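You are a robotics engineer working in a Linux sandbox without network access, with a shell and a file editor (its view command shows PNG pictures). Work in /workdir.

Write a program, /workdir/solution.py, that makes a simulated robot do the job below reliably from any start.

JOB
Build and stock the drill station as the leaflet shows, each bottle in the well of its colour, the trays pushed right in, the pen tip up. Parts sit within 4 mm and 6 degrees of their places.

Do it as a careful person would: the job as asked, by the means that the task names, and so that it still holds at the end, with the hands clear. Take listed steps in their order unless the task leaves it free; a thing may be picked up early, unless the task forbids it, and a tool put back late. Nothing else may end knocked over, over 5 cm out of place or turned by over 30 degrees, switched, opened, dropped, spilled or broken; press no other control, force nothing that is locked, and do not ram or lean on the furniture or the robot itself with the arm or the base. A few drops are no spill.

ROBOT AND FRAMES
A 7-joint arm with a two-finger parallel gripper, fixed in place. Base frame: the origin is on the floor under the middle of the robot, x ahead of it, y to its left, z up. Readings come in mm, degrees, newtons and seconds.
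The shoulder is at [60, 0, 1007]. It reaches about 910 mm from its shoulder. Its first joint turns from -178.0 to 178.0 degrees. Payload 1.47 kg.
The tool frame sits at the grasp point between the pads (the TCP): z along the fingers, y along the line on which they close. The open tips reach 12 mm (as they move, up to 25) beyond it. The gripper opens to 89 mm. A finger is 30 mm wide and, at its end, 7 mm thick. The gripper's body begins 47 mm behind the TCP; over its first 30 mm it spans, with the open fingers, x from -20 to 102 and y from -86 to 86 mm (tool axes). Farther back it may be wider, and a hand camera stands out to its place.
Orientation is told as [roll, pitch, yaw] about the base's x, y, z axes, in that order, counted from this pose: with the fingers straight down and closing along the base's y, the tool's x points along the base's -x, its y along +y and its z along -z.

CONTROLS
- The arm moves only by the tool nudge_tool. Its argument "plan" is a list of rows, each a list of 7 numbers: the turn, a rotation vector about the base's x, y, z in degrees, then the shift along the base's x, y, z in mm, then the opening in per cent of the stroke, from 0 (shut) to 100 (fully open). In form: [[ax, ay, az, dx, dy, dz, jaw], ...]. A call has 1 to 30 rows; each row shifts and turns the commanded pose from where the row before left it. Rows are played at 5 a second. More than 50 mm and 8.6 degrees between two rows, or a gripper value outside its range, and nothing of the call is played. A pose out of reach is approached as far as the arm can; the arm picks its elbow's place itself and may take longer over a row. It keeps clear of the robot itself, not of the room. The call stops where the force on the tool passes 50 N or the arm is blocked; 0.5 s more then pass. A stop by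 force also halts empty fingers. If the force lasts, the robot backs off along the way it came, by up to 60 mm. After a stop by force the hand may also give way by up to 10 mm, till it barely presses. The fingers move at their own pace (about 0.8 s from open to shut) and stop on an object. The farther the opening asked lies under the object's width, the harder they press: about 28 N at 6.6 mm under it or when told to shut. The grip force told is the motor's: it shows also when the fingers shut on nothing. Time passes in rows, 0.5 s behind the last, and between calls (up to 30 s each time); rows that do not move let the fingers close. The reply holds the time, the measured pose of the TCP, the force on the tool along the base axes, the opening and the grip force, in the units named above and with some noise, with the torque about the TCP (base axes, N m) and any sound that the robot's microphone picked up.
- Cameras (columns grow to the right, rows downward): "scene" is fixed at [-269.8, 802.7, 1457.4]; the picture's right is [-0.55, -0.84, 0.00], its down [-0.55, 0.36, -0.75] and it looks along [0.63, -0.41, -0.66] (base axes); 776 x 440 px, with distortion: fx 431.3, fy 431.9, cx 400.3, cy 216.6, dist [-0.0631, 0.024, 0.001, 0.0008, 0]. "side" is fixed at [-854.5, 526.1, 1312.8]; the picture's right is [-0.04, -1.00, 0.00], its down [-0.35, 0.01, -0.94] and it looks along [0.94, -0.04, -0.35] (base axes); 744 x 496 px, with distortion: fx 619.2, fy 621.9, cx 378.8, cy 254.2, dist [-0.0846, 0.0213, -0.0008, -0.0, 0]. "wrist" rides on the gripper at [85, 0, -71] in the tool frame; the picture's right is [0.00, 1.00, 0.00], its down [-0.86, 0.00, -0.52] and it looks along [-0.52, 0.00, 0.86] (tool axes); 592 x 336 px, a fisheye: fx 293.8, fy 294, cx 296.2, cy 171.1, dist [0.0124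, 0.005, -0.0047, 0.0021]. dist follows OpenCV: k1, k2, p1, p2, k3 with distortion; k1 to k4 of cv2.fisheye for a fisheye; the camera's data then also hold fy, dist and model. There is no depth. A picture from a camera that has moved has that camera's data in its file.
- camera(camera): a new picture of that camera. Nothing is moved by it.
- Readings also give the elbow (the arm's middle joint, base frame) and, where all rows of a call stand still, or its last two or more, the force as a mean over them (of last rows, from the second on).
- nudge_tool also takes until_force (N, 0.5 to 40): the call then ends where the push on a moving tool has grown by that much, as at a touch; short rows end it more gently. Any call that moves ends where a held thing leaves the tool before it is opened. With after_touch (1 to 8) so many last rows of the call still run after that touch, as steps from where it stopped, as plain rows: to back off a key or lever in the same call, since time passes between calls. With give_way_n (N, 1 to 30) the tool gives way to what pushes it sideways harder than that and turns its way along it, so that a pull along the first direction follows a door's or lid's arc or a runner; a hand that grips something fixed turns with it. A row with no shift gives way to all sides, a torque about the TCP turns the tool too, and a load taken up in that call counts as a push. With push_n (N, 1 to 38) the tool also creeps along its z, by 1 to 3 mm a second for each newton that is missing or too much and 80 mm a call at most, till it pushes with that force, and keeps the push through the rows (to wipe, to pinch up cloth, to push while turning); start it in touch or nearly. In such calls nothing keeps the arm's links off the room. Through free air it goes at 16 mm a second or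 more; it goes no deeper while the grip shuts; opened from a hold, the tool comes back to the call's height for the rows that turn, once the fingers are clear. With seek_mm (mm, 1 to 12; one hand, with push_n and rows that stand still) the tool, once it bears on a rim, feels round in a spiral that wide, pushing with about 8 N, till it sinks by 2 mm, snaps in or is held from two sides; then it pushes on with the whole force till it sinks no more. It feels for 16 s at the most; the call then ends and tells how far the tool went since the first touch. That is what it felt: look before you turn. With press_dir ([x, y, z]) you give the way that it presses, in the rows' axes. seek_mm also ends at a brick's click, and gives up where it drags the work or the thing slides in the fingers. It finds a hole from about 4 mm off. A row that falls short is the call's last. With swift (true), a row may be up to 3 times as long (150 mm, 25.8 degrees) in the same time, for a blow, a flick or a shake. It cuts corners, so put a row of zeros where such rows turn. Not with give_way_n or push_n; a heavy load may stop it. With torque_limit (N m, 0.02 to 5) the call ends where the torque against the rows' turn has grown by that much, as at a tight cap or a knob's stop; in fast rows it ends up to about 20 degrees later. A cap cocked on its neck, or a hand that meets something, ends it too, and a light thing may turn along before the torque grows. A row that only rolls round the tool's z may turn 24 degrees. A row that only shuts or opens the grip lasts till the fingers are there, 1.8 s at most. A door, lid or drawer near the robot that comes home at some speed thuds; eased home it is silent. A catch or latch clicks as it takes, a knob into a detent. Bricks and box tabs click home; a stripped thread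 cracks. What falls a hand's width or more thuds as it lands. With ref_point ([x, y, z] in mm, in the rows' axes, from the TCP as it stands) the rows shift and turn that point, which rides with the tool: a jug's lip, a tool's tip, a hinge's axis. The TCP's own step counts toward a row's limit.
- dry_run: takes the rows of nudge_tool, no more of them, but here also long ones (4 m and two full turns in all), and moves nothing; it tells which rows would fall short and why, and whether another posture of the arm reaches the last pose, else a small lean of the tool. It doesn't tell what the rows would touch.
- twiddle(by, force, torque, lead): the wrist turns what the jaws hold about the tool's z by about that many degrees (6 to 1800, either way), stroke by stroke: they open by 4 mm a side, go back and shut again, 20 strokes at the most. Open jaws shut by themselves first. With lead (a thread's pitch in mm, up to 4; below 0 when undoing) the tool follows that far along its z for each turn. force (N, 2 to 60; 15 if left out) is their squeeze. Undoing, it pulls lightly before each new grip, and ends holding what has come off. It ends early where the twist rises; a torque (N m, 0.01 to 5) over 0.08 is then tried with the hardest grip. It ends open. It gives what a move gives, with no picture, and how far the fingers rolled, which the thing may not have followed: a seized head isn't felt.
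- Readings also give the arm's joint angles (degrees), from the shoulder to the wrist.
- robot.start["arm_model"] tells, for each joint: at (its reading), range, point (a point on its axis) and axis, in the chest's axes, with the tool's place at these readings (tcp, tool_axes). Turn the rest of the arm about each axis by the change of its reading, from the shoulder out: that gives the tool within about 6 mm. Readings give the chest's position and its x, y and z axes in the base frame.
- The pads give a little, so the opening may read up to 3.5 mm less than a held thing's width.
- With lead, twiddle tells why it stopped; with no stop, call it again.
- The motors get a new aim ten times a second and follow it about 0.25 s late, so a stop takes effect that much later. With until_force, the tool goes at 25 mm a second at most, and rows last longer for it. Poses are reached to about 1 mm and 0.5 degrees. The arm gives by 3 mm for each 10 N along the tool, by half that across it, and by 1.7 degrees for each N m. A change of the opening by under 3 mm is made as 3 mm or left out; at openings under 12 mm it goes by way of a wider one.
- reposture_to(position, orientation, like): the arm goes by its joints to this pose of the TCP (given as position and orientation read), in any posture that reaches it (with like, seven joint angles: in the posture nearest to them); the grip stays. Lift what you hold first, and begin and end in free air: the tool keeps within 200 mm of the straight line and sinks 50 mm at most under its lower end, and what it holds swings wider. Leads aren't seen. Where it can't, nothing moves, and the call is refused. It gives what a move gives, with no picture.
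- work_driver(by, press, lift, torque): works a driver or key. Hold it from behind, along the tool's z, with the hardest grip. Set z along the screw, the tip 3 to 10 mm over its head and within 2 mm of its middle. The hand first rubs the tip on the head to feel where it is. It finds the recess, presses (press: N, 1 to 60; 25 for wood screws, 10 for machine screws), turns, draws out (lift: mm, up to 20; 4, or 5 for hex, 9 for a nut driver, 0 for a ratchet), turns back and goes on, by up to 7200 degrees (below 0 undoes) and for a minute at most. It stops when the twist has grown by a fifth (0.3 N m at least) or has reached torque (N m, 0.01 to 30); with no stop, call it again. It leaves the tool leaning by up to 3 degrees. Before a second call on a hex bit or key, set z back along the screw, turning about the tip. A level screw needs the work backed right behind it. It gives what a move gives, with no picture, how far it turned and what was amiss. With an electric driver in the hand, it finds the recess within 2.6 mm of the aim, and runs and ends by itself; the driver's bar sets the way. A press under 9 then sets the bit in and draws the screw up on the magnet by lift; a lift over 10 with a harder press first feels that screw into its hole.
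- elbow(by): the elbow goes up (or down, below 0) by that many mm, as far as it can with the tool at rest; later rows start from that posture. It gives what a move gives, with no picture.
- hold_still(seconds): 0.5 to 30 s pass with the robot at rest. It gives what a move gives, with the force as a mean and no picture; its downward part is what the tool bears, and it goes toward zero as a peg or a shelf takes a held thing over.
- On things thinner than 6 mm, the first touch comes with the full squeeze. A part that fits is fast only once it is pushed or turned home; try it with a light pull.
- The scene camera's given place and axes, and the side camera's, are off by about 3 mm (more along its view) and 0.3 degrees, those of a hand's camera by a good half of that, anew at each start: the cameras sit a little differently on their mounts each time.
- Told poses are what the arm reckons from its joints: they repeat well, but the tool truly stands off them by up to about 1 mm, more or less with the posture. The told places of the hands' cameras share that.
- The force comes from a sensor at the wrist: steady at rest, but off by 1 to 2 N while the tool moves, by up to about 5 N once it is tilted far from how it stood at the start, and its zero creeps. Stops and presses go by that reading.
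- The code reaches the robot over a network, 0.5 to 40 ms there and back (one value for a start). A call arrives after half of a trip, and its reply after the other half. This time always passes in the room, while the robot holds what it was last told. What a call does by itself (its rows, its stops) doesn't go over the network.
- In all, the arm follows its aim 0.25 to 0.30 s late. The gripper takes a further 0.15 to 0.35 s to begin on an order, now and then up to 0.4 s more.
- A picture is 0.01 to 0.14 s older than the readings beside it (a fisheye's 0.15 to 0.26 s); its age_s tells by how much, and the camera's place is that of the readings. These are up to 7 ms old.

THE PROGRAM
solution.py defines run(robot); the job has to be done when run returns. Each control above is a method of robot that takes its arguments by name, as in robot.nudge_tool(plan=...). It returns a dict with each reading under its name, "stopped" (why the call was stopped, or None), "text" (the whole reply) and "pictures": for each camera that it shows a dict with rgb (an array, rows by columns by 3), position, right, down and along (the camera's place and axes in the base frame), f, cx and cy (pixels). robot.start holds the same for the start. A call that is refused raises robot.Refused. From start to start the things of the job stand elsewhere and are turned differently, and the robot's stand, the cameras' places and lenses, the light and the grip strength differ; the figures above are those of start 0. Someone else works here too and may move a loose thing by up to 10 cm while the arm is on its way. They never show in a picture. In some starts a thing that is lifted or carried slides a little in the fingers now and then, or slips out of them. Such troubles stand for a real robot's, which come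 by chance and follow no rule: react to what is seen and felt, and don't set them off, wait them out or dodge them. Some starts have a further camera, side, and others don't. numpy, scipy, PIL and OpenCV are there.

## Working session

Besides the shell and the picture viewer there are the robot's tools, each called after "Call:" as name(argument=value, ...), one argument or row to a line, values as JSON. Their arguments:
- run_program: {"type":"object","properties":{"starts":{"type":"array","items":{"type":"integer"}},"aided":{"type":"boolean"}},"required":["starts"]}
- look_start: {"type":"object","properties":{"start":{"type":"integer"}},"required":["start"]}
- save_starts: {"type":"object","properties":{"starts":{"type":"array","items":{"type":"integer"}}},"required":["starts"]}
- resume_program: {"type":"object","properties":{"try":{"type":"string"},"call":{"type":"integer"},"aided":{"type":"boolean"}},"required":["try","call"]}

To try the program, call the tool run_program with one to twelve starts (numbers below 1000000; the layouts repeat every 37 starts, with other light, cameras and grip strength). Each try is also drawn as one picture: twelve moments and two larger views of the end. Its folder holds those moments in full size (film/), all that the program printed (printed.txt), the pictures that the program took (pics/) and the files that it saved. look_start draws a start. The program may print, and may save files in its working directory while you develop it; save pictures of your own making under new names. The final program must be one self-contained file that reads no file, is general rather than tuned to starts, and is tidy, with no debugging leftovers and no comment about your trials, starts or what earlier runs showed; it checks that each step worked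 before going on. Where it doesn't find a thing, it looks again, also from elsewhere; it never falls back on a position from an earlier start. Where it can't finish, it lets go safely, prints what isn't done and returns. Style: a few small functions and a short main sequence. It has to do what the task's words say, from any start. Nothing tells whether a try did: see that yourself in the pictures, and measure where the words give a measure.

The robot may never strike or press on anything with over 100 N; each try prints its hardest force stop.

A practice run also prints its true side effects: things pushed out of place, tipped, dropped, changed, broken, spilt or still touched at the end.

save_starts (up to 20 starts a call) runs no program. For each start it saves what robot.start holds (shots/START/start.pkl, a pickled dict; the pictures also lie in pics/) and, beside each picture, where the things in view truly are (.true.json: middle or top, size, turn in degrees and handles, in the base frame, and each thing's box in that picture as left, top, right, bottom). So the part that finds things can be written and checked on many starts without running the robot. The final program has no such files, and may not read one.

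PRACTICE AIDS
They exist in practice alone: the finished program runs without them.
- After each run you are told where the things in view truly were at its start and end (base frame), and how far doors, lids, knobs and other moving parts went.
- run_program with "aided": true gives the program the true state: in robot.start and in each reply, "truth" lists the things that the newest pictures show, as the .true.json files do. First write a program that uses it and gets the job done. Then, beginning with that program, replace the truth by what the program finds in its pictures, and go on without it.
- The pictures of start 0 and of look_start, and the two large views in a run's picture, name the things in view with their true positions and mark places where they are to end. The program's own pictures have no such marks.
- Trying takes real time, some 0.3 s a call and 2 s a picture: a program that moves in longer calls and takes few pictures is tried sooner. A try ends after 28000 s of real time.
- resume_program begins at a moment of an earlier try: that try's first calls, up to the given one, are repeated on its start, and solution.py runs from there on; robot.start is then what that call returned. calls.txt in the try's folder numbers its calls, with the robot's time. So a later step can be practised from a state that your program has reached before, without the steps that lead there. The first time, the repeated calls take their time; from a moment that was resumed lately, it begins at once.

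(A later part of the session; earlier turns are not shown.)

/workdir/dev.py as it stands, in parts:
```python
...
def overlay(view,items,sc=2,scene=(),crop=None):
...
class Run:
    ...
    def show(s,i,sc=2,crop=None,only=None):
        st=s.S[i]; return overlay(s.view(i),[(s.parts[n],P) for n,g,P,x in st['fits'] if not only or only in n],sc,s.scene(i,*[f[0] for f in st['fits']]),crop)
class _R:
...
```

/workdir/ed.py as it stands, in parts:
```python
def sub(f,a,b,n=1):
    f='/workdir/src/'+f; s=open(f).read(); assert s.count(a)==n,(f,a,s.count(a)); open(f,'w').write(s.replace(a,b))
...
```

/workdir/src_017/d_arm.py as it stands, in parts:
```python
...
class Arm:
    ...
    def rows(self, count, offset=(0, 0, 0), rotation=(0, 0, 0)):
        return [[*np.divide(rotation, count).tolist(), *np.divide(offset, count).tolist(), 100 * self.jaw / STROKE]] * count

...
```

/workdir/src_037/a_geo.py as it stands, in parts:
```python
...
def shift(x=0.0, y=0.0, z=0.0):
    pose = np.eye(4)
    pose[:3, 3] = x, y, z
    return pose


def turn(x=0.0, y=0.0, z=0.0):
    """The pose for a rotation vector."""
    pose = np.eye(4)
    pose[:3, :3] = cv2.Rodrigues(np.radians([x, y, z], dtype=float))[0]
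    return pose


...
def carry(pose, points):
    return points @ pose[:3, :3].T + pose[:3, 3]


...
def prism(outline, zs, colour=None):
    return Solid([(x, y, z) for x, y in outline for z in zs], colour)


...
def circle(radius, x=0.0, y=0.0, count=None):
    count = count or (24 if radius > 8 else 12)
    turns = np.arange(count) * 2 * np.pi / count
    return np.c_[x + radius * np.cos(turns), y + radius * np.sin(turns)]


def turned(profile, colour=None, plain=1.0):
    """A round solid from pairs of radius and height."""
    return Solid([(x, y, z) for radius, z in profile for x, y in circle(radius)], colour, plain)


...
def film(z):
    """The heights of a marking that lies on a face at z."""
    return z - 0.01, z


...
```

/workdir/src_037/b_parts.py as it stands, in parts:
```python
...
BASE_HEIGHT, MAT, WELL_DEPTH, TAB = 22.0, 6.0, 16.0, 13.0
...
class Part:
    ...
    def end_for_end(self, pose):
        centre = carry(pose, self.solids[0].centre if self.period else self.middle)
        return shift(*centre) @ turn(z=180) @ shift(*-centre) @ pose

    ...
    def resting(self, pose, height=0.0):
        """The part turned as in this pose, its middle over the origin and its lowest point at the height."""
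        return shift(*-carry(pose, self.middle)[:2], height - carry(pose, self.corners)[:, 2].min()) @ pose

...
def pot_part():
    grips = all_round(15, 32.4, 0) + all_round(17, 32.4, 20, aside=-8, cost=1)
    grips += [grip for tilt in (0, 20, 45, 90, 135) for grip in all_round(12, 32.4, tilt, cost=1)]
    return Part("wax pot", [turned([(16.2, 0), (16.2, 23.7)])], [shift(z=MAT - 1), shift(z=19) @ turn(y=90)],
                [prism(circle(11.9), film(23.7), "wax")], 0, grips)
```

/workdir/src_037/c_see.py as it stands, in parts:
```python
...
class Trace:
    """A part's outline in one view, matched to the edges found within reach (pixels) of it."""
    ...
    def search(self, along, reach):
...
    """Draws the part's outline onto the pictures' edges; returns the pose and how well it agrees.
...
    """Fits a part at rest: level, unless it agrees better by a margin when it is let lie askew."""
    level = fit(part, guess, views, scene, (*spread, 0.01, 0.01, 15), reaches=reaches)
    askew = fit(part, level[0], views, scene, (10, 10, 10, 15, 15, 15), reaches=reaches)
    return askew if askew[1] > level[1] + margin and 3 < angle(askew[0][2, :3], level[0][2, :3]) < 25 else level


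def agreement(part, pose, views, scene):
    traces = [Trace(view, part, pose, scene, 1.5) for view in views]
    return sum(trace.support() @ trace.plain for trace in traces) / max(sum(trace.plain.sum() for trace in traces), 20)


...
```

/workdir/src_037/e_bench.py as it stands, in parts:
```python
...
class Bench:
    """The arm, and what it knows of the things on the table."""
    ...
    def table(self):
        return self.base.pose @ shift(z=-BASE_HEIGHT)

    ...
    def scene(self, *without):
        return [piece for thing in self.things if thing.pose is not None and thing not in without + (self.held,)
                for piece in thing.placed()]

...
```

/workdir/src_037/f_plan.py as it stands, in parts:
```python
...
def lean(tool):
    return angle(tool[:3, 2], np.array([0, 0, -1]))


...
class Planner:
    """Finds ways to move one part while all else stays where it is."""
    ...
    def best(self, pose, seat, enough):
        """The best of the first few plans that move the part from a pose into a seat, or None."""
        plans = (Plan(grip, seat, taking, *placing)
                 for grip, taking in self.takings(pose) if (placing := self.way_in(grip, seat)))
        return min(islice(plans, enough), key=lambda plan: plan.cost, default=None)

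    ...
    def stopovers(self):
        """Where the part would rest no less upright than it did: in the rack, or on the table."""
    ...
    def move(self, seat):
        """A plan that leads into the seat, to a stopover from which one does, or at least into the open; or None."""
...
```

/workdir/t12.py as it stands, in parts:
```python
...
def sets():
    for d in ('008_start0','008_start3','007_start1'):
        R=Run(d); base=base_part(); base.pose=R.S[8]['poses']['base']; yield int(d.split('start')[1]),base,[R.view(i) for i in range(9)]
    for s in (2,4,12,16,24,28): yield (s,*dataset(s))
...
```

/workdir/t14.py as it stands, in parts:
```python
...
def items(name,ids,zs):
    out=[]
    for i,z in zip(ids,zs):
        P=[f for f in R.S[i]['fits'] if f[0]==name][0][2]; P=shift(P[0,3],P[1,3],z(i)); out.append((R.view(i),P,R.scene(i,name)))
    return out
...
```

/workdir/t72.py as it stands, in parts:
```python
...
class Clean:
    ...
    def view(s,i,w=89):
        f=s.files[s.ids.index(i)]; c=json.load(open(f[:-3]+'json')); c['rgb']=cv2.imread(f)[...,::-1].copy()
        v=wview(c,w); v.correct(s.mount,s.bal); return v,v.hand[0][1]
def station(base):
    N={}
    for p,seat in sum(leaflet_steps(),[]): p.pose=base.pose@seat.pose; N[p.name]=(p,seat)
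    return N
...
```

```bash
cd /workdir; sed -n 60,327p src/c_see.py
```

```text
                stray = stray * np.clip(60 / (value + 1), 1, 2.5)       # hues are unsure in the shade
                match = (np.clip(2.5 - 2 * abs((hue - middle + 180) % 360 - 180) / stray, 0, 1)
                         * np.clip(np.minimum(saturation - least, most - saturation) / 0.1 + 0.5, 0, 1))
            self.likeness[name] = match
        return self.likeness[name]


def sample(image, pixels):
    pixels = np.float32(pixels)
    return cv2.remap(image, pixels[..., 0], pixels[..., 1], cv2.INTER_LINEAR, borderMode=cv2.BORDER_REPLICATE)


def hidden(eye, points, solids):
    """Which points have one of the (solid, pose) between them and the eye."""
    rays, found = unit(points - eye), np.zeros(len(points), bool)
    for solid, pose in solids:
        near = norm(np.cross(rays, carry(pose, solid.centre) - eye), axis=1) < solid.radius
        if near.any():
            into = inv(pose)
            found[near] |= solid.crossing(carry(into, eye), carry(into, points[near])) < 1
    return found


def outline(part, pose, eye):
    """Points on the outlines that the part shows to the eye: place, tangent and which piece."""
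    eye, pieces = carry(inv(pose), eye), part.solids + part.marks
    rows = []
    for index, piece in enumerate(pieces):
        chosen = piece.showing(eye, pose[2, :3]) & (piece.plain > 0)
        points, tangents = piece.points[chosen], piece.tangents[chosen]
        shown = piece.window.crossing(eye, points) < 1 if piece.window else np.ones(len(points), bool)
        for solid in part.solids[bool(piece.window):]:
            merges = solid is not piece and solid.colour and (solid.colour, solid.plain) == (piece.colour, piece.plain)
            shown &= solid.crossing(eye, points) >= (np.inf if merges else 1)
        rows.append(np.c_[points, tangents, np.full(len(points), index)][shown])
    rows = np.vstack(rows)
    return rows[:, :3], rows[:, 3:6], rows[:, 6].astype(int)


class Trace:
    """A part's outline in one view, matched to the edges found within reach (pixels) of it."""

    def __init__(self, view, part, pose, scene, reach):
        eye, self.view, self.pieces = view.pose[:3, 3], view, part.solids + part.marks
        points, tangents, index = outline(part, pose, eye)
        pixels = view.project(carry(pose, points))
        keep = view.contains(pixels)
        keep[keep] = ~hidden(eye, carry(pose, points[keep]), view.hand + scene)
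        self.points, self.index, self.pixels = points[keep], index[keep], pixels[keep]
        along = unit(view.project(carry(pose, self.points + 0.1 * tangents[keep])) - self.pixels)
        centres = view.project(carry(pose, np.array([piece.centre for piece in self.pieces])))
        across = along[:, ::-1] * [-1, 1]
        self.outward = across * np.sign(((self.pixels - centres[self.index]) * across).sum(1, keepdims=True))
        self.grain = np.maximum(0.6 * view.lens["f"] / norm(carry(pose, self.points) - eye, axis=1), 1)
        self.plain = np.array([piece.plain for piece in self.pieces])[self.index]
        self.offset, self.strength = self.search(along, reach) if keep.any() else (np.zeros(0),) * 2
        self.weight = self.strength * self.plain

    def search(self, along, reach):
        steps = np.arange(-reach - 1, reach + 1.1, 0.5)
        outward, along = (way[:, None] * self.grain[:, None, None] for way in (self.outward, along))
        line = self.pixels[:, None] + steps[:, None] * outward
        left, right = (sample(self.view.tones, line + side * along) for side in (-0.7, 0.7))
        across = norm((left + right)[:, 2:] - (left + right)[:, :-2], axis=2) / 2
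        askew = norm(left - right, axis=2)[:, 1:-1] / 1.4
        before, middle, after = across[:, :-2], across[:, 1:-1], across[:, 2:]
        peak = (middle >= before) & (middle > after) & (middle > 3) & (askew[:, 1:-1] < 0.6 * middle)
        merit = peak * np.sqrt(middle) * np.exp(-0.5 * (steps[2:-2] / reach) ** 2)
        best = np.arange(len(merit)), merit.argmax(1)
        bend = np.minimum(before[best] - 2 * middle[best] + after[best], -1e-6)
        fine = np.clip((before[best] - after[best]) / bend / 4, -0.25, 0.25)
        return steps[2:-2][best[1]] + fine, peak[best] * np.minimum(middle[best] / 10, 1)

    def errors(self, pose, camera=None):
        moved = self.view.project(carry(pose, self.points), camera) - self.pixels
        return (moved * self.outward).sum(1) / self.grain - self.offset

    def support(self):
        """For each point, from 0 to 1: an edge lies right there, with the right colour inside."""
        support = np.sqrt(self.strength) * np.clip(2 - abs(self.offset) / 0.7, 0, 1)
        inside = (self.pixels - 1.8 * self.grain[:, None] * self.outward)[None]
        for index in set(self.index):
            if self.pieces[index].colour:
                match = sample(self.view.colour(self.pieces[index].colour), inside)[0]
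                support = np.where(self.index == index, support * (0.2 + 0.8 * match), support)
        return support


first_of, score_of = itemgetter(0), itemgetter(1)


def robust_step(errors, weight, values, spread, scale):
    """One robust least-squares step on values that are expected within spread of zero."""
    now = errors(values)
    slopes = np.transpose([(errors(values + 0.01 * step) - now) / 0.01 for step in np.eye(len(values))])
    prior, change = (2 / np.array(spread)) ** 2, np.zeros(len(values))
    for _ in range(6):
        trust = weight / (1 + ((now + slopes @ change) / scale) ** 2)
        change = -np.linalg.solve(slopes.T @ (trust[:, None] * slopes) + np.diag(prior),
                                  slopes.T @ (trust * now) + prior * values)
    return values + change


def fit(part, guess, views, scene, spread, pivot=None, reaches=NARROW):
    """Draws the part's outline onto the pictures' edges; returns the pose and how well it agrees.

    spread tells how far it may shift along and turn about the pivot's axes.
    """
    pivot = shift(*carry(guess, part.middle)) if pivot is None else pivot
    relative, values = inv(pivot) @ guess, np.zeros(6)

    def errors(step):
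        pose = pivot @ twist(step) @ relative
        return np.concatenate([trace.errors(pose) for trace in traces])

    for reach in reaches:
        traces = [Trace(view, part, pivot @ twist(values) @ relative, scene, reach) for view in views]
        weight = np.concatenate([trace.weight for trace in traces])
        values = robust_step(errors, weight, values, spread, reach / 4)
    pose = pivot @ twist(values) @ relative
    return pose, agreement(part, pose, views, scene)


def grope(part, guess, views, scene):
    """Betters a rough guess by trying many poses round it, in a cloud that closes in on the best."""
    pivot = shift(*carry(guess, part.middle))
    traces = [trace for view in views if len((trace := Trace(view, part, guess, scene, 1)).points)]
    middle, spread = np.zeros(6), np.diag([6, 6, 6, 8, 8, 8]) ** 2
    for stage in range(len(BLURS)):
        steps = CHANCE.multivariate_normal(middle, spread, 500)
        turns, merits = Rotation.from_rotvec(steps[:, 3:], degrees=True).as_matrix(), np.zeros(len(steps))
        for trace in traces:
            every = slice(None, None, 1 + len(trace.points) // 70)
            points = carry(inv(pivot) @ guess, trace.points[every]) @ turns.transpose(0, 2, 1) + steps[:, None, :3]
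            found = sample(trace.view.edges[stage], trace.view.project(carry(pivot, points))) @ [1, -1j]
            merits += (found * (trace.outward[every] @ [1, 1j]) ** 2).real @ trace.plain[every]
        best = steps[np.argsort(-merits)[:25]]
        middle, spread = best.mean(0), 1.3 * np.cov(best.T)
    return pivot @ twist(middle) @ inv(pivot) @ guess


def best_fit(part, guesses, views, scene, spread, enough, reaches=NARROW):
    """The best fit from several guesses, which are tried till one agrees well enough."""
    best = None, -1.0
    for guess in guesses:
        best = max(best, fit(part, guess, views, scene, spread, reaches=reaches), key=score_of)
        if best[1] > enough:
            break
    return best


def around(pose, radius):
    return [pose] + [pose @ shift(x, y) for x, y in circle(radius, count=6)]


def settle(part, guess, views, scene, spread, margin, reaches=NARROW):
    """Fits a part at rest: level, unless it agrees better by a margin when it is let lie askew."""
    level = fit(part, guess, views, scene, (*spread, 0.01, 0.01, 15), reaches=reaches)
    askew = fit(part, level[0], views, scene, (10, 10, 10, 15, 15, 15), reaches=reaches)
    return askew if askew[1] > level[1] + margin and 3 < angle(askew[0][2, :3], level[0][2, :3]) < 25 else level


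def agreement(part, pose, views, scene):
    traces = [Trace(view, part, pose, scene, 1.5) for view in views]
    return sum(trace.support() @ trace.plain for trace in traces) / max(sum(trace.plain.sum() for trace in traces), 20)


def hollow_shows(part, pose, views, scene):
    """Tells whether the part's hollow is seen where it should be; its outline is the same either way up."""
    traces = [Trace(view, part, pose, scene, 1.5) for view in views]
    support = np.concatenate([trace.support()[trace.index >= len(part.solids)] for trace in traces])
    return part.hollow and support.sum() > 0.45 * max(len(support), 40)


def silhouette(view, solids, grow):
    mask = np.zeros(view.rgb.shape[:2], np.uint8)
    for solid, pose in solids:
        cv2.fillConvexPoly(mask, cv2.convexHull(np.int32(view.project(carry(pose, solid.probes)).round())), 1)
    return cv2.dilate(mask, None, iterations=grow) > 0


def overspill(part, pose, view):
    """How much of the part's colour shows just outside its outline, from 0 to 1."""
    solids, colour = part.placed(pose), part.solids[0].colour
    fringe = silhouette(view, solids, 7) & ~silhouette(view, solids, 2) & ~silhouette(view, view.hand, 6)
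    return view.colour(colour)[fringe].mean() if colour and fringe.any() else 0.0


def evidence(views, points, colours):
    """Edge directions (as doubled angles) and colours that the views show on a level grid."""
    edges, seen = np.zeros(points.shape[:2], np.complex64), np.zeros(points.shape[:2], np.float32)
    tints = {colour: np.zeros_like(seen) for colour in colours}
    for view in views:
        pixels, eye = view.project(points), view.pose[:3, 3]
        coarse = points[::4, ::4]
        covered = hidden(eye, coarse.reshape(-1, 3), view.hand).reshape(coarse.shape[:2])
        covered = cv2.resize(np.float32(covered), seen.shape[::-1]) > 0
        weight = np.float32((view.contains(pixels) & ~covered) * unit(eye - points)[..., 2].clip(0) ** 2)
        image = cv2.GaussianBlur(sample(view.rgb, pixels), (0, 0), 0.6)
        slope = (cv2.Sobel(image, -1, 1, 0) + 1j * cv2.Sobel(image, -1, 0, 1)) / 8
        edges += weight * (slope ** 2).sum(2) / ((abs(slope) ** 2).sum(2) + 60)
        for colour in colours:
            tints[colour] += weight * sample(view.colour(colour), pixels)
        seen += weight
    return edges / (seen + 0.3), {colour: tint / (seen + 0.3) for colour, tint in tints.items()}


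def candidates(part, rest, views, area, size, cell):
    """Poses of a resting part within a level area (its frame and half sizes), the likeliest first."""
    pieces, rest = part.solids + part.marks, shift(*-carry(rest, part.middle)[:2]) @ rest
    points, tangents, index = outline(part, rest, np.array([0, 0, 1e5]))
    every = slice(None, None, 1 + len(points) // 120)
    points, tangents, index = carry(rest, points[every]), tangents[every] @ rest[:3, :3].T, index[every]
    places, normals = points[:, :2] @ [1, 1j], tangents[:, :2] @ [1j, -1]
    inward = carry(rest, np.array([pieces[i].centre for i in index]))[:, :2] @ [1, 1j] - places
    normals = -normals * np.sign((normals * inward.conj()).real)
    rim = int(abs(places).max() / cell) + 4
    xs, ys = (cell * np.arange(-int(half / cell) - rim, int(half / cell) + rim + 1) for half in size)
    levels = points[:, 2].max() - 4 * cell * np.round((points[:, 2].max() - points[:, 2]) / (4 * cell))
    colours = {piece.colour for piece in pieces} - {None, "wood", "dark"}
    maps = {z: evidence(views, carry(area, np.dstack(np.broadcast_arrays(xs, ys[:, None], z))), colours)
            for z in set(levels)}

    def window(image, at):
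        column, row = rim + round(at.real / cell), rim + round(at.imag / cell)
        return image[row:row + len(ys) - 2 * rim, column:column + len(xs) - 2 * rim]

    period = part.period if abs(rest[2, 2]) > 0.99 else 360
    best = heading = np.zeros((len(ys) - 2 * rim, len(xs) - 2 * rim), np.float32)
    for yaw in np.arange(0, max(period, 1), np.degrees(1.6 / rim)):
        spin, score = np.exp(1j * np.radians(yaw)), np.zeros_like(best)
        for at, normal, z, i in zip(places * spin, normals * spin, levels, index):
            edges, tints = maps[z]
            score += (window(edges, at) * np.complex64(normal.conj() ** 2)).real
            if pieces[i].colour in tints:
                tint = tints[pieces[i].colour]
                score += window(tint, at - 1.5 * cell * normal) - 0.7 * window(tint, at + 2.5 * cell * normal)
        heading, best = np.where(score > best, yaw, heading), np.maximum(score, best)
    rows, columns = np.nonzero((best == cv2.dilate(best, np.ones((5, 5)))) & (best > 0))
    order = np.argsort(-best[rows, columns])[:40]
    return [area @ shift(xs[rim + c], ys[rim + r]) @ turn(z=heading[r, c]) @ rest
            for r, c in zip(rows[order], columns[order])]


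def calibrate(base, views):
    """Measures the base's pose, and the hand camera's seat on its mount, from several views of the base."""
    start, values, traces = base.pose, np.zeros(12), []
    for view in views:
        pose, _ = best_fit(base, around(start, 6) + around(start, 12)[1:], [view], [], (20, 20, 10, 1, 1, 3), 0.85)
        traces.append(Trace(view, base, pose, [], 1.5))

    def errors(step):
        pose, mount = start @ twist(step[:6]), twist(step[6:])
        return np.concatenate([trace.errors(pose, trace.view.told @ mount) for trace in traces])

    weight = np.concatenate([trace.weight for trace in traces])
    for scale in (8, 4, 2):
        values = robust_step(errors, weight, values, [30, 30, 30, 0.01, 0.01, 30] + [3] * 3 + [0.17] * 3, scale)
    return start @ twist(values[:6]), twist(values[6:])


def colour_cast(base, views):
    """The gains that turn the base's plain middle grey."""
    spots = carry(base.pose, np.c_[circle(18, 0, TOWER_Y), np.zeros(24)])
    grey = np.mean([sample(view.rgb, view.project(spots)[None])[0] for view in views], (0, 1))
    return grey.mean() / grey
```

```bash
cd /workdir; cat > t80.py <<'E'
from t72 import *
import t72,dev
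C=Clean('037_start1019',(354,417,-45)); 
def make():
    bench=Bench(dev._R(1019%37)); bench.base.pose=C.base.pose; N=station(C.base)
    bench.rack.pose=shift(591,252,762)@turn(z=-42)
    bench.things=[bench.base,bench.rack]+[p for p,_ in N.values()]; bench.fitted=[p for n,(p,_) in N.items() if n!='wax pot']
    return bench,N
TR=[(984,987,990,994,998),(1035,1038,1042),(1072,1075,1078),(1121,1124,1127),(1160,1163,1166),(1199,1202,1205),(1218,1221,1224),(1266,1269,1273),(1310,1313,1316),(1350,1354,1357),(1391,1395,1398),(1463,1467,1471),(1503,1506,1510),(1551,1555,1558)]
def desc(P,part):
    L=inv(C.base.pose)@P; return 'at %s axis az %.0f up %.2f'%(carry(L,part.middle).round(0),np.degrees(np.arctan2(L[1,2],L[0,2])),L[2,2])
def one(tr):
    bench,N=make(); pot,seat=N['wax pot']; near=carry(bench.table,np.array([30,-108,0] if tr[0]>1000 else [200,-80,0]))
    pot.pose,pot.last_seen=None,near
    views=[C.view(i)[0] for i in tr]; area=shift(*near[:2]-bench.table[:2,3])@bench.table
    if not bench.search(pot,views,area,(150,150)): return '%s none'%(tr,)
    sc=bench.scene(pot); s='%d %s sc %.2f flip %.2f'%(tr[0],desc(pot.pose,pot),agreement(pot,pot.pose,views,sc),agreement(pot,pot.end_for_end(pot.pose),views,sc))
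    p=Planner(bench,pot).move(seat)
    if p: s+=' -> %s %s lean %.0f/%.0f cost %.1f'%('FINAL' if p.seat is seat else 'park',desc(C.base.pose@p.goal,pot),lean(p.taking.tool),lean(p.placing.tool),p.cost)
    return s
if __name__=='__main__':
    from multiprocessing import Pool
    with Pool(4) as P:
        for l in P.map(one,TR): print(l)
E
time python t80.py; nproc
```

```text
984 at [190. -62.   0.] axis az -159 up 0.00 sc 0.56 flip 0.49 -> park at [  60. -108.   -6.] axis az -0 up 0.00 lean 0/30 cost 12.8
1035 at [  58. -109.   -6.] axis az -3 up 0.00 sc 0.57 flip 0.56 -> park at [  60. -108.   -6.] axis az -0 up 0.00 lean 30/30 cost 22.5
1072 at [ 69. -91.  -6.] axis az -16 up -0.00 sc 0.63 flip 0.58 -> park at [  60. -108.   -6.] axis az -0 up 0.00 lean 15/30 cost 20.9
1121 at [  60. -107.   -6.] axis az -1 up 0.00 sc 0.57 flip 0.54 -> park at [  60. -108.   -6.] axis az -0 up 0.00 lean 30/30 cost 22.0
1160 at [  58. -109.   -6.] axis az -2 up 0.00 sc 0.57 flip 0.55 -> park at [  60. -108.   -6.] axis az -0 up 0.00 lean 30/30 cost 22.1
(1199, 1202, 1205) none
1218 at [ 48. -93.  -6.] axis az -17 up -0.00 sc 0.54 flip 0.52 -> park at [  60. -108.   -6.] axis az -0 up 0.00 lean 30/30 cost 21.8
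1266 at [  58. -108.   -6.] axis az -2 up 0.01 sc 0.58 flip 0.49 -> park at [  60. -108.   -6.] axis az -0 up 0.00 lean 27/30 cost 20.3
1310 at [  62. -107.   -5.] axis az 179 up 0.03 sc 0.61 flip 0.45 -> park at [  60. -108.   -6.] axis az -0 up 0.00 lean 10/30 cost 18.7
1350 at [  28. -108.   -8.] axis az 82 up -0.99 sc 0.65 flip 0.32 -> park at [  60. -108.   -8.] axis az 38 up -0.99 lean 54/40 cost 27.4
(1391, 1395, 1398) none
1463 at [  59. -108.   -6.] axis az -178 up -0.96 sc 0.55 flip 0.44 -> park at [  30. -108.   -6.] axis az 30 up 0.00 lean 34/45 cost 24.8
1503 at [  59. -107.   -2.] axis az -179 up -0.71 sc 0.56 flip 0.55 -> park at [  30. -108.   -6.] axis az 30 up 0.00 lean 31/45 cost 22.5
1551 at [  31. -112.  -10.] axis az 87 up 1.00 sc 0.90 flip 0.90 -> FINAL at [  0.  -8. 113.] axis az 65 up 1.00 lean 20/20 cost 12.9
2
real	1m30.337s
user	2m55.815s
sys	0m0.489s
```

```bash
cd /workdir; sed -n 1,60p src/c_see.py; cat > t81.py <<'E'
from t80 import *
bench,N=make(); pot,seat=N['wax pot']; B=C.base.pose
P0=B@shift(60,-108,-22)@pot.resting(turn(y=90))
sc=bench.scene(pot); rows=[]
for tr in [(1035,1038,1042,1046,1050),(1463,1467,1471,1475,1479)]:
    V=[C.view(i,89 if k<3 else 48)[0] for k,i in enumerate(tr)]
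    P,s=settle(pot,P0,V[:3],sc,(10,10,10),.04); print(desc(P,pot),s,[round(agreement(pot,P,[v],sc),2) for v in V])
    P2,s=settle(pot,P,V[3:],sc,(10,10,10),.04); print(desc(P2,pot),s)
    rows.append(np.hstack([cv2.resize(overlay(v,[(pot,P if k<3 else P2)],8,sc,60),(340,340)) for k,v in enumerate(V)]))
cv2.imwrite('a.png',np.vstack(rows)[...,::-1])
for P in (P0,P0@turn(x=3)):
    pot.pose=P; pl=Planner(bench,pot); d=pl.best(P,seat,6); print('direct',d and (round(d.cost,1),lean(d.taking.tool),lean(d.placing.tool)))
for st in pl.stopovers():
    on=pl.best(B@st.pose,seat,1); f=pl.best(pot.pose,st,3)
    print(desc(B@st.pose,pot),on and round(on.cost,1),f and round(f.cost,1))
E
python t81.py
```

```text
# ---------------------------------------------------------------- seeing

# hue, how far it may stray, least and most saturation
COLOURS = {"red": (0, 9, 0.4, 1), "orange": (23, 7, 0.5, 1), "yellow": (52, 14, 0.42, 1), "green": (128, 20, 0.2, 1),
           "teal": (177, 18, 0.15, 1), "blue": (227, 18, 0.22, 1), "purple": (280, 20, 0.2, 1),
           "pink": (339, 20, 0.17, 0.56), "wood": (36, 12, 0.2, 1), "wax": (6, 11, 0.3, 1)}
NARROW, WIDE = (5, 3, 2, 1.5), (10, 6, 4, 2)    # how far, in pixels, the rounds of a fit reach for an edge
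BLURS = (3, 3, 2, 2, 1.5, 1.5, 1, 1)
CHANCE = np.random.default_rng(0)


class View:
    """One picture with its camera."""

    def __init__(self, picture, hand=()):
        self.lens, self.hand = picture, list(hand)
        self.rgb = cv2.GaussianBlur(picture["rgb"].astype(np.float32), (0, 0), 0.7)
        self.tones = 150 * np.log(self.rgb + 50)     # edges in the shade count as much as those in the light
        self.told = shift(*picture["position"])
        self.told[:3, :3] = np.transpose([picture[axis] for axis in ("right", "down", "along")])
        self.correct(np.eye(4), np.ones(3))

    def correct(self, mount, balance):
        """Takes in how the camera truly sits on its mount, and its colour cast."""
        self.pose, self.balance, self.likeness = self.told @ mount, balance, {}

    def project(self, points, pose=None):
        x, y, z = np.moveaxis(carry(inv(self.pose if pose is None else pose), points), -1, 0)
        k, radius = self.lens["dist"], np.hypot(x, y) + 1e-9
        if self.lens["model"] == "fisheye":
            off = np.arctan2(radius, z)
            scale = off * np.polyval([*k[::-1], 1], off ** 2) / radius
        else:
            z = np.maximum(z, radius / 2)
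            scale = np.polyval([k[4], k[1], k[0], 1], (radius / z) ** 2) / z
        return np.stack([self.lens["f"] * x * scale + self.lens["cx"],
                         self.lens["fy"] * y * scale + self.lens["cy"]], -1)

    def contains(self, pixels):
        margin = np.minimum(pixels, np.array(self.rgb.shape[1::-1]) - 1 - pixels)
        return (margin.min(-1) > 3) & (margin.sum(-1) > 30)

    @cached_property
    def edges(self):
        """The picture's edges, their directions as doubled angles, blurred less and less."""
        slope = (cv2.Sobel(self.tones, -1, 1, 0) + 1j * cv2.Sobel(self.tones, -1, 0, 1)) / 8
        field = (slope ** 2).sum(2) / ((abs(slope) ** 2).sum(2) + 100)
        return [cv2.GaussianBlur(np.float32(np.dstack([field.real, field.imag])), (0, 0), blur) for blur in BLURS]

    def colour(self, name):
        """How well each pixel has the colour, from 0 to 1."""
        if name not in self.likeness:
            hue, saturation, value = cv2.split(cv2.cvtColor(self.rgb * np.float32(self.balance), cv2.COLOR_RGB2HSV))
            if name == "dark":
                match = np.clip((95 - value) / 30, 0, 1)
            elif name == "white":
                match = np.clip((value - 110) / 40, 0, 1) * np.clip((0.25 - saturation) / 0.1, 0, 1)
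            else:
                middle, stray, least, most = COLOURS[name]
                stray = stray * np.clip(60 / (value + 1), 1, 2.5)       # hues are unsure in the shade
at [  58. -109.   -7.] axis az -3 up 0.00 0.587757775533573 [np.float64(0.69), np.float64(0.48), np.float64(0.62), np.float64(0.72), np.float64(0.54)]
at [  59. -109.   -5.] axis az -1 up 0.00 0.7941549472005378
at [  58. -108.   -7.] axis az -4 up 0.00 0.5423598140110958 [np.float64(0.68), np.float64(0.47), np.float64(0.53), np.float64(0.5), np.float64(0.44)]
at [  59. -108.   -6.] axis az -1 up 0.07 0.715571931186279
direct None
direct None
at [  60. -108.   -5.] axis az 65 up 1.00 6.6 None
at [  30. -135.   -5.] axis az 65 up 1.00 4.1 None
at [  60. -108.   -6.] axis az -0 up 0.00 None 22.1
at [  30. -108.   -6.] axis az -30 up 0.00 None 19.4
at [  30. -108.   -6.] axis az 30 up 0.00 None 21.7
at [  30. -108.   -6.] axis az -60 up 0.00 None 20.9
at [ -30. -108.   -6.] axis az 60 up 0.00 None 21.2
at [  60. -108.   -6.] axis az -90 up 0.00 None 16.9
at [  60. -108.   -6.] axis az 90 up 0.00 None 16.9
at [ -30. -108.   -6.] axis az -120 up 0.00 None 22.5
at [  30. -108.   -6.] axis az 120 up 0.00 None 25.0
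at [  30. -108.   -6.] axis az -150 up 0.00 None 22.8
at [  30. -108.   -6.] axis az 150 up 0.00 None 23.0
at [  60. -108.   -6.] axis az 180 up 0.00 None 23.9
at [  30. -135.   -6.] axis az -0 up 0.00 None 15.2
at [  30. -135.   -6.] axis az -30 up 0.00 None 15.9
at [  30. -135.   -6.] axis az 30 up 0.00 None 17.9
at [  30. -135.   -6.] axis az -60 up 0.00 None 16.7
at [  30. -135.   -6.] axis az 60 up 0.00 None 18.0
at [  30. -135.   -6.] axis az -90 up 0.00 None 16.8
at [  30. -135.   -6.] axis az 90 up 0.00 None 18.3
at [  30. -135.   -6.] axis az -120 up 0.00 None 18.1
at [  30. -135.   -6.] axis az 120 up 0.00 None 18.5
at [  30. -135.   -6.] axis az -150 up 0.00 None 18.3
at [  30. -135.   -6.] axis az 150 up 0.00 None 16.0
at [  30. -135.   -6.] axis az 180 up 0.00 None 15.9
```

View /workdir/a.png

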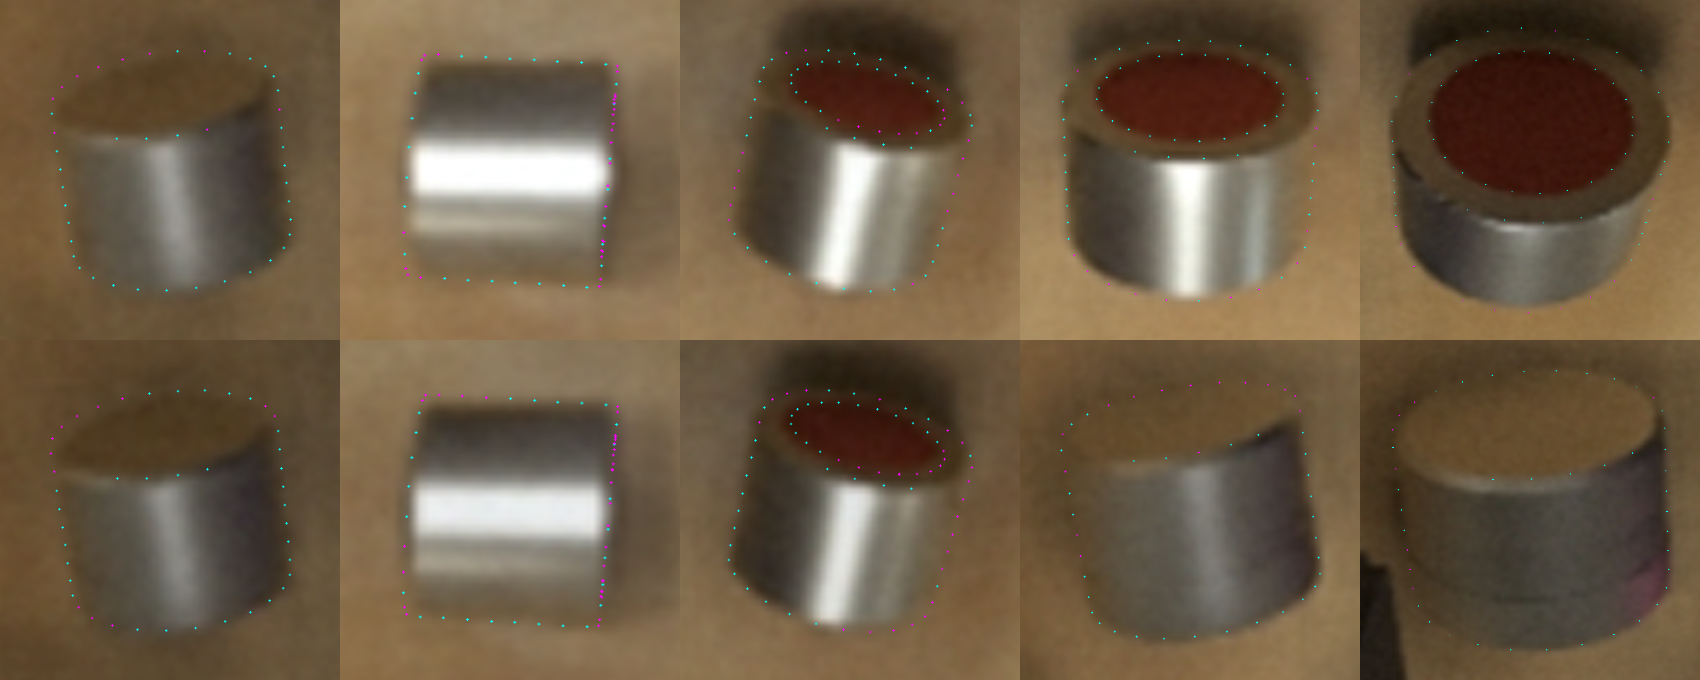

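```bash
cd /workdir; sed -n '/^class Solid/,$p' src/a_geo.py; cat > t82.py <<'E'
from t80 import *
bench,N=make(); pot,seat=N['wax pot']; B=C.base.pose
P0=B@shift(60,-108,-22)@pot.resting(turn(y=90))
sc=bench.scene(pot); sets=[]
for tr in [(1035,1038,1042,1046,1050),(1463,1467,1471,1475,1479),(1121,1124,1127,1133,1137),(1160,1163,1166,1172,1177)]:
    sets.append([C.view(i,89 if k<3 else 48)[0] for k,i in enumerate(tr)])
def mk(rb,zl,h=23.7,z0=0,one=False):
    S=[turned([(rb,z0),(16.2,zl),(16.2,h)])] if one else [turned([(16.2,zl),(16.2,h)]),turned([(rb,z0),(rb,zl)])]
    return Part('p',S,pot.rests,[prism(circle(11.9),film(h),'wax')],0)
def ev(p):
    r=[]
    for V in sets:
        P,s=settle(p,P0,V[:3],sc,(10,10,10),.04); f=settle(p,p.end_for_end(P),V[:3],sc,(10,10,10),.04)[1]
        r.append((s,f,settle(p,P,V[3:4],sc,(3,3,1),.04)[1],settle(p,P,V[4:],sc,(3,3,1),.04)[1]))
    return np.mean(r,0).round(2)
print('old',ev(pot))
for rb in (14,14.5,15,15.5):
    for zl in (14,16,18): print(rb,zl,ev(mk(rb,zl)),ev(mk(rb,zl,one=True)))
E
python t82.py
```

```text
class Solid:
    """A convex piece of a thing, with points strung along its edges."""

    def __init__(self, corners, colour=None, plain=1.0, window=None):
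        corners = np.array(corners, float)
        hull = ConvexHull(corners)
        self.colour, self.corners = colour, corners
        self.plain = plain      # how plainly its edges show; clear plastic hardly does
        self.window = window    # for a piece at the bottom of a hollow: the opening through which it is seen
        self.centre = (corners.min(0) + corners.max(0)) / 2
        self.radius = norm(corners - self.centre, axis=1).max()
        self.planes = np.unique(hull.equations.round(5), axis=0)
        rows = []
        for face, corner in np.ndindex(hull.neighbors.shape):
            other = hull.neighbors[face, corner]
            planes = hull.equations[[face, other]]
            a, b = corners[np.delete(hull.simplices[face], corner)]
            if other > face and planes[0, :3] @ planes[1, :3] < 0.9999 and norm(b - a) > 0.5:
                count = 1 if norm(b - a) < 5.9 else min(int(3 + norm(b - a) / 4), 40)
                for share in (np.arange(count) + 0.5) / count:
                    rows.append(np.r_[a + share * (b - a), unit(b - a), planes.ravel()])
        self.points, self.tangents, *self.faces = np.split(np.array(rows), [3, 6, 10], axis=1)
        self.probes = np.vstack([self.points, corners, corners.mean(0)])

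    def showing(self, eye, up):
        """Which edge points the eye sees plainly: the rim of the lit top, and the outline."""
        facing = np.array([face @ np.r_[eye, 1] > 0 for face in self.faces])
        rising = np.array([face[:, :3] @ up for face in self.faces])
        rim = (facing & (rising > 0.8) & (rising[::-1] < 0.6)).any(0)
        rays = self.points - eye
        wall = np.ptp(self.corners @ up) * abs(unit(np.cross(rays, self.tangents)) @ up) / norm(rays, axis=1)
        return rim | (facing[0] != facing[1]) & ((rising.min(0) > -0.8) | (wall > 0.02))

    def gap(self, points):
        """How near the nearest of the points comes; below zero inside."""
        return (points @ self.planes[:, :3].T + self.planes[:, 3]).max(1).min()

    def crossing(self, eye, points):
        """Where the rays enter the solid (1 is at the point); inf where they miss."""
        rate = (points - eye) @ self.planes[:, :3].T + 1e-9
        at = -(self.planes @ np.r_[eye, 1] + 0.3) / rate
        enter = np.where(rate < 0, at, 0).max(1)
        return np.where(enter < np.where(rate > 0, at, np.inf).min(1), enter, np.inf)


def prism(outline, zs, colour=None):
    return Solid([(x, y, z) for x, y in outline for z in zs], colour)


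def box(xs, ys, zs, colour=None):
    return prism(product(xs, ys), zs, colour)


def circle(radius, x=0.0, y=0.0, count=None):
    count = count or (24 if radius > 8 else 12)
    turns = np.arange(count) * 2 * np.pi / count
    return np.c_[x + radius * np.cos(turns), y + radius * np.sin(turns)]


def turned(profile, colour=None, plain=1.0):
    """A round solid from pairs of radius and height."""
    return Solid([(x, y, z) for radius, z in profile for x, y in circle(radius)], colour, plain)


def span(width, middle=0.0):
    return middle - width / 2, middle + width / 2


def film(z):
    """The heights of a marking that lies on a face at z."""
    return z - 0.01, z


def clearance(these, those):
    """The least gap between two lists of (solid, pose): 30 at the most, and only roughly under -3."""
    if not these or not those:
        return 30.0
    centres = [np.array([carry(pose, solid.centre) for solid, pose in group]) for group in (these, those)]
    radii = [np.array([solid.radius for solid, _ in group]) for group in (these, those)]
    apart = norm(centres[0][:, None] - centres[1], axis=2) - radii[0][:, None] - radii[1]
    least = 30.0
    for i, j in zip(*np.unravel_index(np.argsort(apart, axis=None), apart.shape)):
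        if apart[i, j] >= least or least < -3:
            break
        (a, pose_a), (b, pose_b) = these[i], those[j]
        a_in_b = inv(pose_b) @ pose_a
        if b.gap(carry(a_in_b, a.centre)[None]) - a.radius < least:
            least = min(least, b.gap(carry(a_in_b, a.probes)), a.gap(carry(inv(a_in_b), b.probes)))
    return least


old [0.57 0.56 0.68 0.81]
14 14 [0.48 0.36 0.48 0.54] [0.62 0.51 0.66 0.68]
14 16 [0.46 0.36 0.47 0.59] [0.62 0.51 0.66 0.67]
14 18 [0.44 0.35 0.47 0.56] [0.6  0.5  0.65 0.68]
14.5 14 [0.49 0.38 0.5  0.57] [0.64 0.52 0.7  0.73]
14.5 16 [0.48 0.38 0.5  0.61] [0.63 0.53 0.71 0.72]
14.5 18 [0.46 0.37 0.48 0.6 ] [0.62 0.52 0.7  0.72]
15 14 [0.52 0.4  0.56 0.61] [0.66 0.55 0.74 0.76]
15 16 [0.51 0.41 0.54 0.63] [0.66 0.55 0.73 0.76]
15 18 [0.49 0.39 0.52 0.6 ] [0.64 0.53 0.73 0.76]
15.5 14 [0.53 0.45 0.59 0.67] [0.64 0.58 0.72 0.79]
15.5 16 [0.53 0.46 0.59 0.72] [0.65 0.57 0.73 0.79]
15.5 18 [0.5  0.44 0.56 0.69] [0.63 0.56 0.71 0.81]
```

```bash
cd /workdir; python - <<'E'
from ed import *
sub('src/b_parts.py','''    return Part("wax pot", [turned([(16.2, 0), (16.2, 23.7)])], [shift(z=MAT - 1), shift(z=19) @ turn(y=90)],
                [prism(circle(11.9), film(23.7), "wax")], 0, grips)''','''    tin, wax = turned([(15.2, 0), (16.2, 15), (16.2, 23.7)]), prism(circle(11.9), film(23.7), "wax")
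    return Part("wax pot", [tin], [shift(z=MAT - 1), shift(z=19) @ turn(y=90)], [wax], 0, grips)''')
sub('src/c_see.py','''def hollow_shows(part, pose, views, scene):
    """Tells whether the part's hollow is seen where it should be; its outline is the same either way up."""
    traces = [Trace(view, part, pose, scene, 1.5) for view in views]
    support = np.concatenate([trace.support()[trace.index >= len(part.solids)] for trace in traces])
    return part.hollow and support.sum() > 0.45 * max(len(support), 40)
''','''def marking(part, pose, views, scene):
    """The support of all points on the part's marks that the views should show."""
    traces = [Trace(view, part, pose, scene, 1.5) for view in views]
    return np.concatenate([trace.support()[trace.index >= len(part.solids)] for trace in traces])


def hollow_shows(part, pose, views, scene):
    """Tells whether the part's hollow is seen where it should be; its outline is the same either way up."""
    support = marking(part, pose, views, scene)
    return part.hollow and support.sum() > 0.45 * max(len(support), 40)
''')
E
cat > t83.py <<'E'
from t80 import *
import dev
def old(): return Part("wax pot", [turned([(16.2, 0), (16.2, 23.7)])], [shift(z=MAT - 1)],[prism(circle(11.9), film(23.7), "wax")], 0)
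def key(p,P,V,sc):
    m=marking(p,P,V,sc); return len(m),round(float(m.mean()),2) if len(m) else 0
def run1(d):
    try: R=Run(d.split('/')[-1])
    except Exception as e: return None
    pot=R.parts['wax pot']; O=old(); out=[]
    st=[s for s in R.S if s['poses'].get('wax pot') is not None]
    if not st: return None
    i0=next(i for i,s in enumerate(R.S) if s['poses'].get('wax pot') is not None); P=R.S[i0]['poses']['wax pot']
    V=[R.view(i) for i in range(i0)]; sc=R.scene(i0,'wax pot')
    a=settle(O,P,V,sc,(5,5,1),.15); b=settle(pot,P,V,sc,(5,5,1),.15)
    s='%s survey old %.2f new %.2f d %.1f mark %s'%(d[5:],a[1],b[1],norm((a[0]-b[0])[:3,3]),key(pot,b[0],V,sc))
    for i,S in enumerate(R.S):
        f=[x for x in S['fits'] if x[0]=='wax pot']
        if f:
            n,g,Q,x=max(f,key=lambda e:e[3]); v=[R.view(i)]; sc=R.scene(i,'wax pot')
            a=fit(O,Q,v,sc,(3,3,1,1,1,1)); b=fit(pot,Q,v,sc,(3,3,1,1,1,1)); out.append((S['why'],a[1],b[1],norm((a[0]-b[0])[:3,3]),key(pot,b[0],v,sc)[1]))
    return s,out
if __name__=='__main__':
    from multiprocessing import Pool
    ds=[d for d in sorted(glob.glob('runs/0[23][0-9]_*')) if os.path.exists(d+'/states.pkl') and int(d[5:8])>=27]
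    with Pool(2) as P: res=[r for r in P.map(run1,ds) if r]
    print(len(res)); L=sorted(res,key=lambda r:float(r[0].split()[-1][:-1]))
    for r in L[:8]+L[-2:]: print(r[0])
    A=np.array([[float(r[0].split()[k]) for k in (3,5,7)] for r in res]); print('survey mean',A.mean(0),'min',A.min(0),'max',A.max(0))
    for why in set(o[0] for r in res for o in r[1]):
        A=np.array([o[1:] for r in res for o in r[1] if o[0]==why]); print(why,len(A),'mean',A.mean(0).round(2),'min',A.min(0).round(2),'max',A.max(0).round(2))
E
sed -i '1a import os' t83.py; time python t83.py
```

```text
Traceback (most recent call last):
  File "<stdin>", line 2, in <module>
  File "/workdir/ed.py", line 2, in sub
    f='/workdir/src/'+f; s=open(f).read(); assert s.count(a)==n,(f,a,s.count(a)); open(f,'w').write(s.replace(a,b))
                           ~~~~^^^
FileNotFoundError: [Errno 2] No such file or directory: '/workdir/src/src/b_parts.py'
multiprocessing.pool.RemoteTraceback: 
"""
Traceback (most recent call last):
  File "/workdir/t83.py", line 16, in run1
    s='%s survey old %.2f new %.2f d %.1f mark %s'%(d[5:],a[1],b[1],norm((a[0]-b[0])[:3,3]),key(pot,b[0],V,sc))
                                                                                            ~~~^^^^^^^^^^^^^^^
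  File "/workdir/t83.py", line 6, in key
    m=marking(p,P,V,sc); return len(m),round(float(m.mean()),2) if len(m) else 0
      ^^^^^^^
NameError: name 'marking' is not defined. Did you mean: 'Warning'?
"""

The above exception was the direct cause of the following exception:

Traceback (most recent call last):
  File "/workdir/t83.py", line 26, in <module>
    with Pool(2) as P: res=[r for r in P.map(run1,ds) if r]
                                       ~~~~~^^^^^^^^^
NameError: name 'marking' is not defined

real	0m5.259s
user	0m8.494s
sys	0m0.291s
```

```bash
cd /workdir; python - <<'E'
from ed import *
sub('b_parts.py','''    return Part("wax pot", [turned([(16.2, 0), (16.2, 23.7)])], [shift(z=MAT - 1), shift(z=19) @ turn(y=90)],
                [prism(circle(11.9), film(23.7), "wax")], 0, grips)''','''    tin, wax = turned([(15.2, 0), (16.2, 15), (16.2, 23.7)]), prism(circle(11.9), film(23.7), "wax")
    return Part("wax pot", [tin], [shift(z=MAT - 1), shift(z=19) @ turn(y=90)], [wax], 0, grips)''')
sub('c_see.py','''def hollow_shows(part, pose, views, scene):
    """Tells whether the part's hollow is seen where it should be; its outline is the same either way up."""
    traces = [Trace(view, part, pose, scene, 1.5) for view in views]
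    support = np.concatenate([trace.support()[trace.index >= len(part.solids)] for trace in traces])
    return part.hollow and support.sum() > 0.45 * max(len(support), 40)
''','''def marking(part, pose, views, scene):
    """The support of all points on the part's marks that the views should show."""
    traces = [Trace(view, part, pose, scene, 1.5) for view in views]
    return np.concatenate([trace.support()[trace.index >= len(part.solids)] for trace in traces])


def hollow_shows(part, pose, views, scene):
    """Tells whether the part's hollow is seen where it should be; its outline is the same either way up."""
    support = marking(part, pose, views, scene)
    return part.hollow and support.sum() > 0.45 * max(len(support), 40)
''')
E
time python t83.py
```

```text
multiprocessing.pool.RemoteTraceback: 
"""
Traceback (most recent call last):
  File "/workdir/t83.py", line 15, in run1
    a=settle(O,P,V,sc,(5,5,1),.15); b=settle(pot,P,V,sc,(5,5,1),.15)
  File "core", line 597, in settle
  File "core", line 557, in fit
ValueError: need at least one array to concatenate
"""

The above exception was the direct cause of the following exception:

Traceback (most recent call last):
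  File "/workdir/t83.py", line 26, in <module>
    with Pool(2) as P: res=[r for r in P.map(run1,ds) if r]
                                       ~~~~~^^^^^^^^^
ValueError: need at least one array to concatenate

real	0m40.985s
user	1m10.180s
sys	0m0.892s
```

```bash
cd /workdir; sed -i 's/^    V=\[R.view(i) for i in range(i0)\]/    if i0==0: return None\n&/' t83.py; time python t83.py
```

```text
60
028_start60 survey old 0.72 new 0.70 d 0.2 mark (120, 0.7)
028_start57 survey old 0.68 new 0.67 d 0.2 mark (112, 0.72)
030_start212 survey old 0.70 new 0.70 d 0.2 mark (135, 0.74)
033_start214 survey old 0.75 new 0.75 d 0.4 mark (141, 0.74)
030_start203 survey old 0.64 new 0.63 d 0.6 mark (109, 0.77)
028_start61 survey old 0.77 new 0.75 d 0.6 mark (106, 0.78)
029_start78 survey old 0.77 new 0.75 d 0.2 mark (134, 0.79)
033_start219 survey old 0.73 new 0.71 d 0.3 mark (144, 0.79)
033_start220 survey old 0.79 new 0.77 d 0.3 mark (126, 0.96)
029_start85 survey old 0.81 new 0.81 d 0.3 mark (138, 0.98)
survey mean [0.75833333 0.75183333 0.25333333] min [0.64 0.63 0.1 ] max [0.84 0.86 0.6 ]
confirm 56 mean [0.86 0.86 0.04 0.99] min [0.7  0.71 0.01 0.81] max [0.94 0.94 0.16 1.  ]
take 113 mean [0.82 0.76 0.25 0.99] min [0.23 0.22 0.05 0.15] max [0.94 0.87 0.6  1.  ]
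line_up 112 mean [0.88 0.74 0.33 0.98] min [0.75 0.6  0.03 0.92] max [0.98 0.87 0.62 1.  ]
real	0m43.429s
user	1m23.724s
sys	0m0.984s
```

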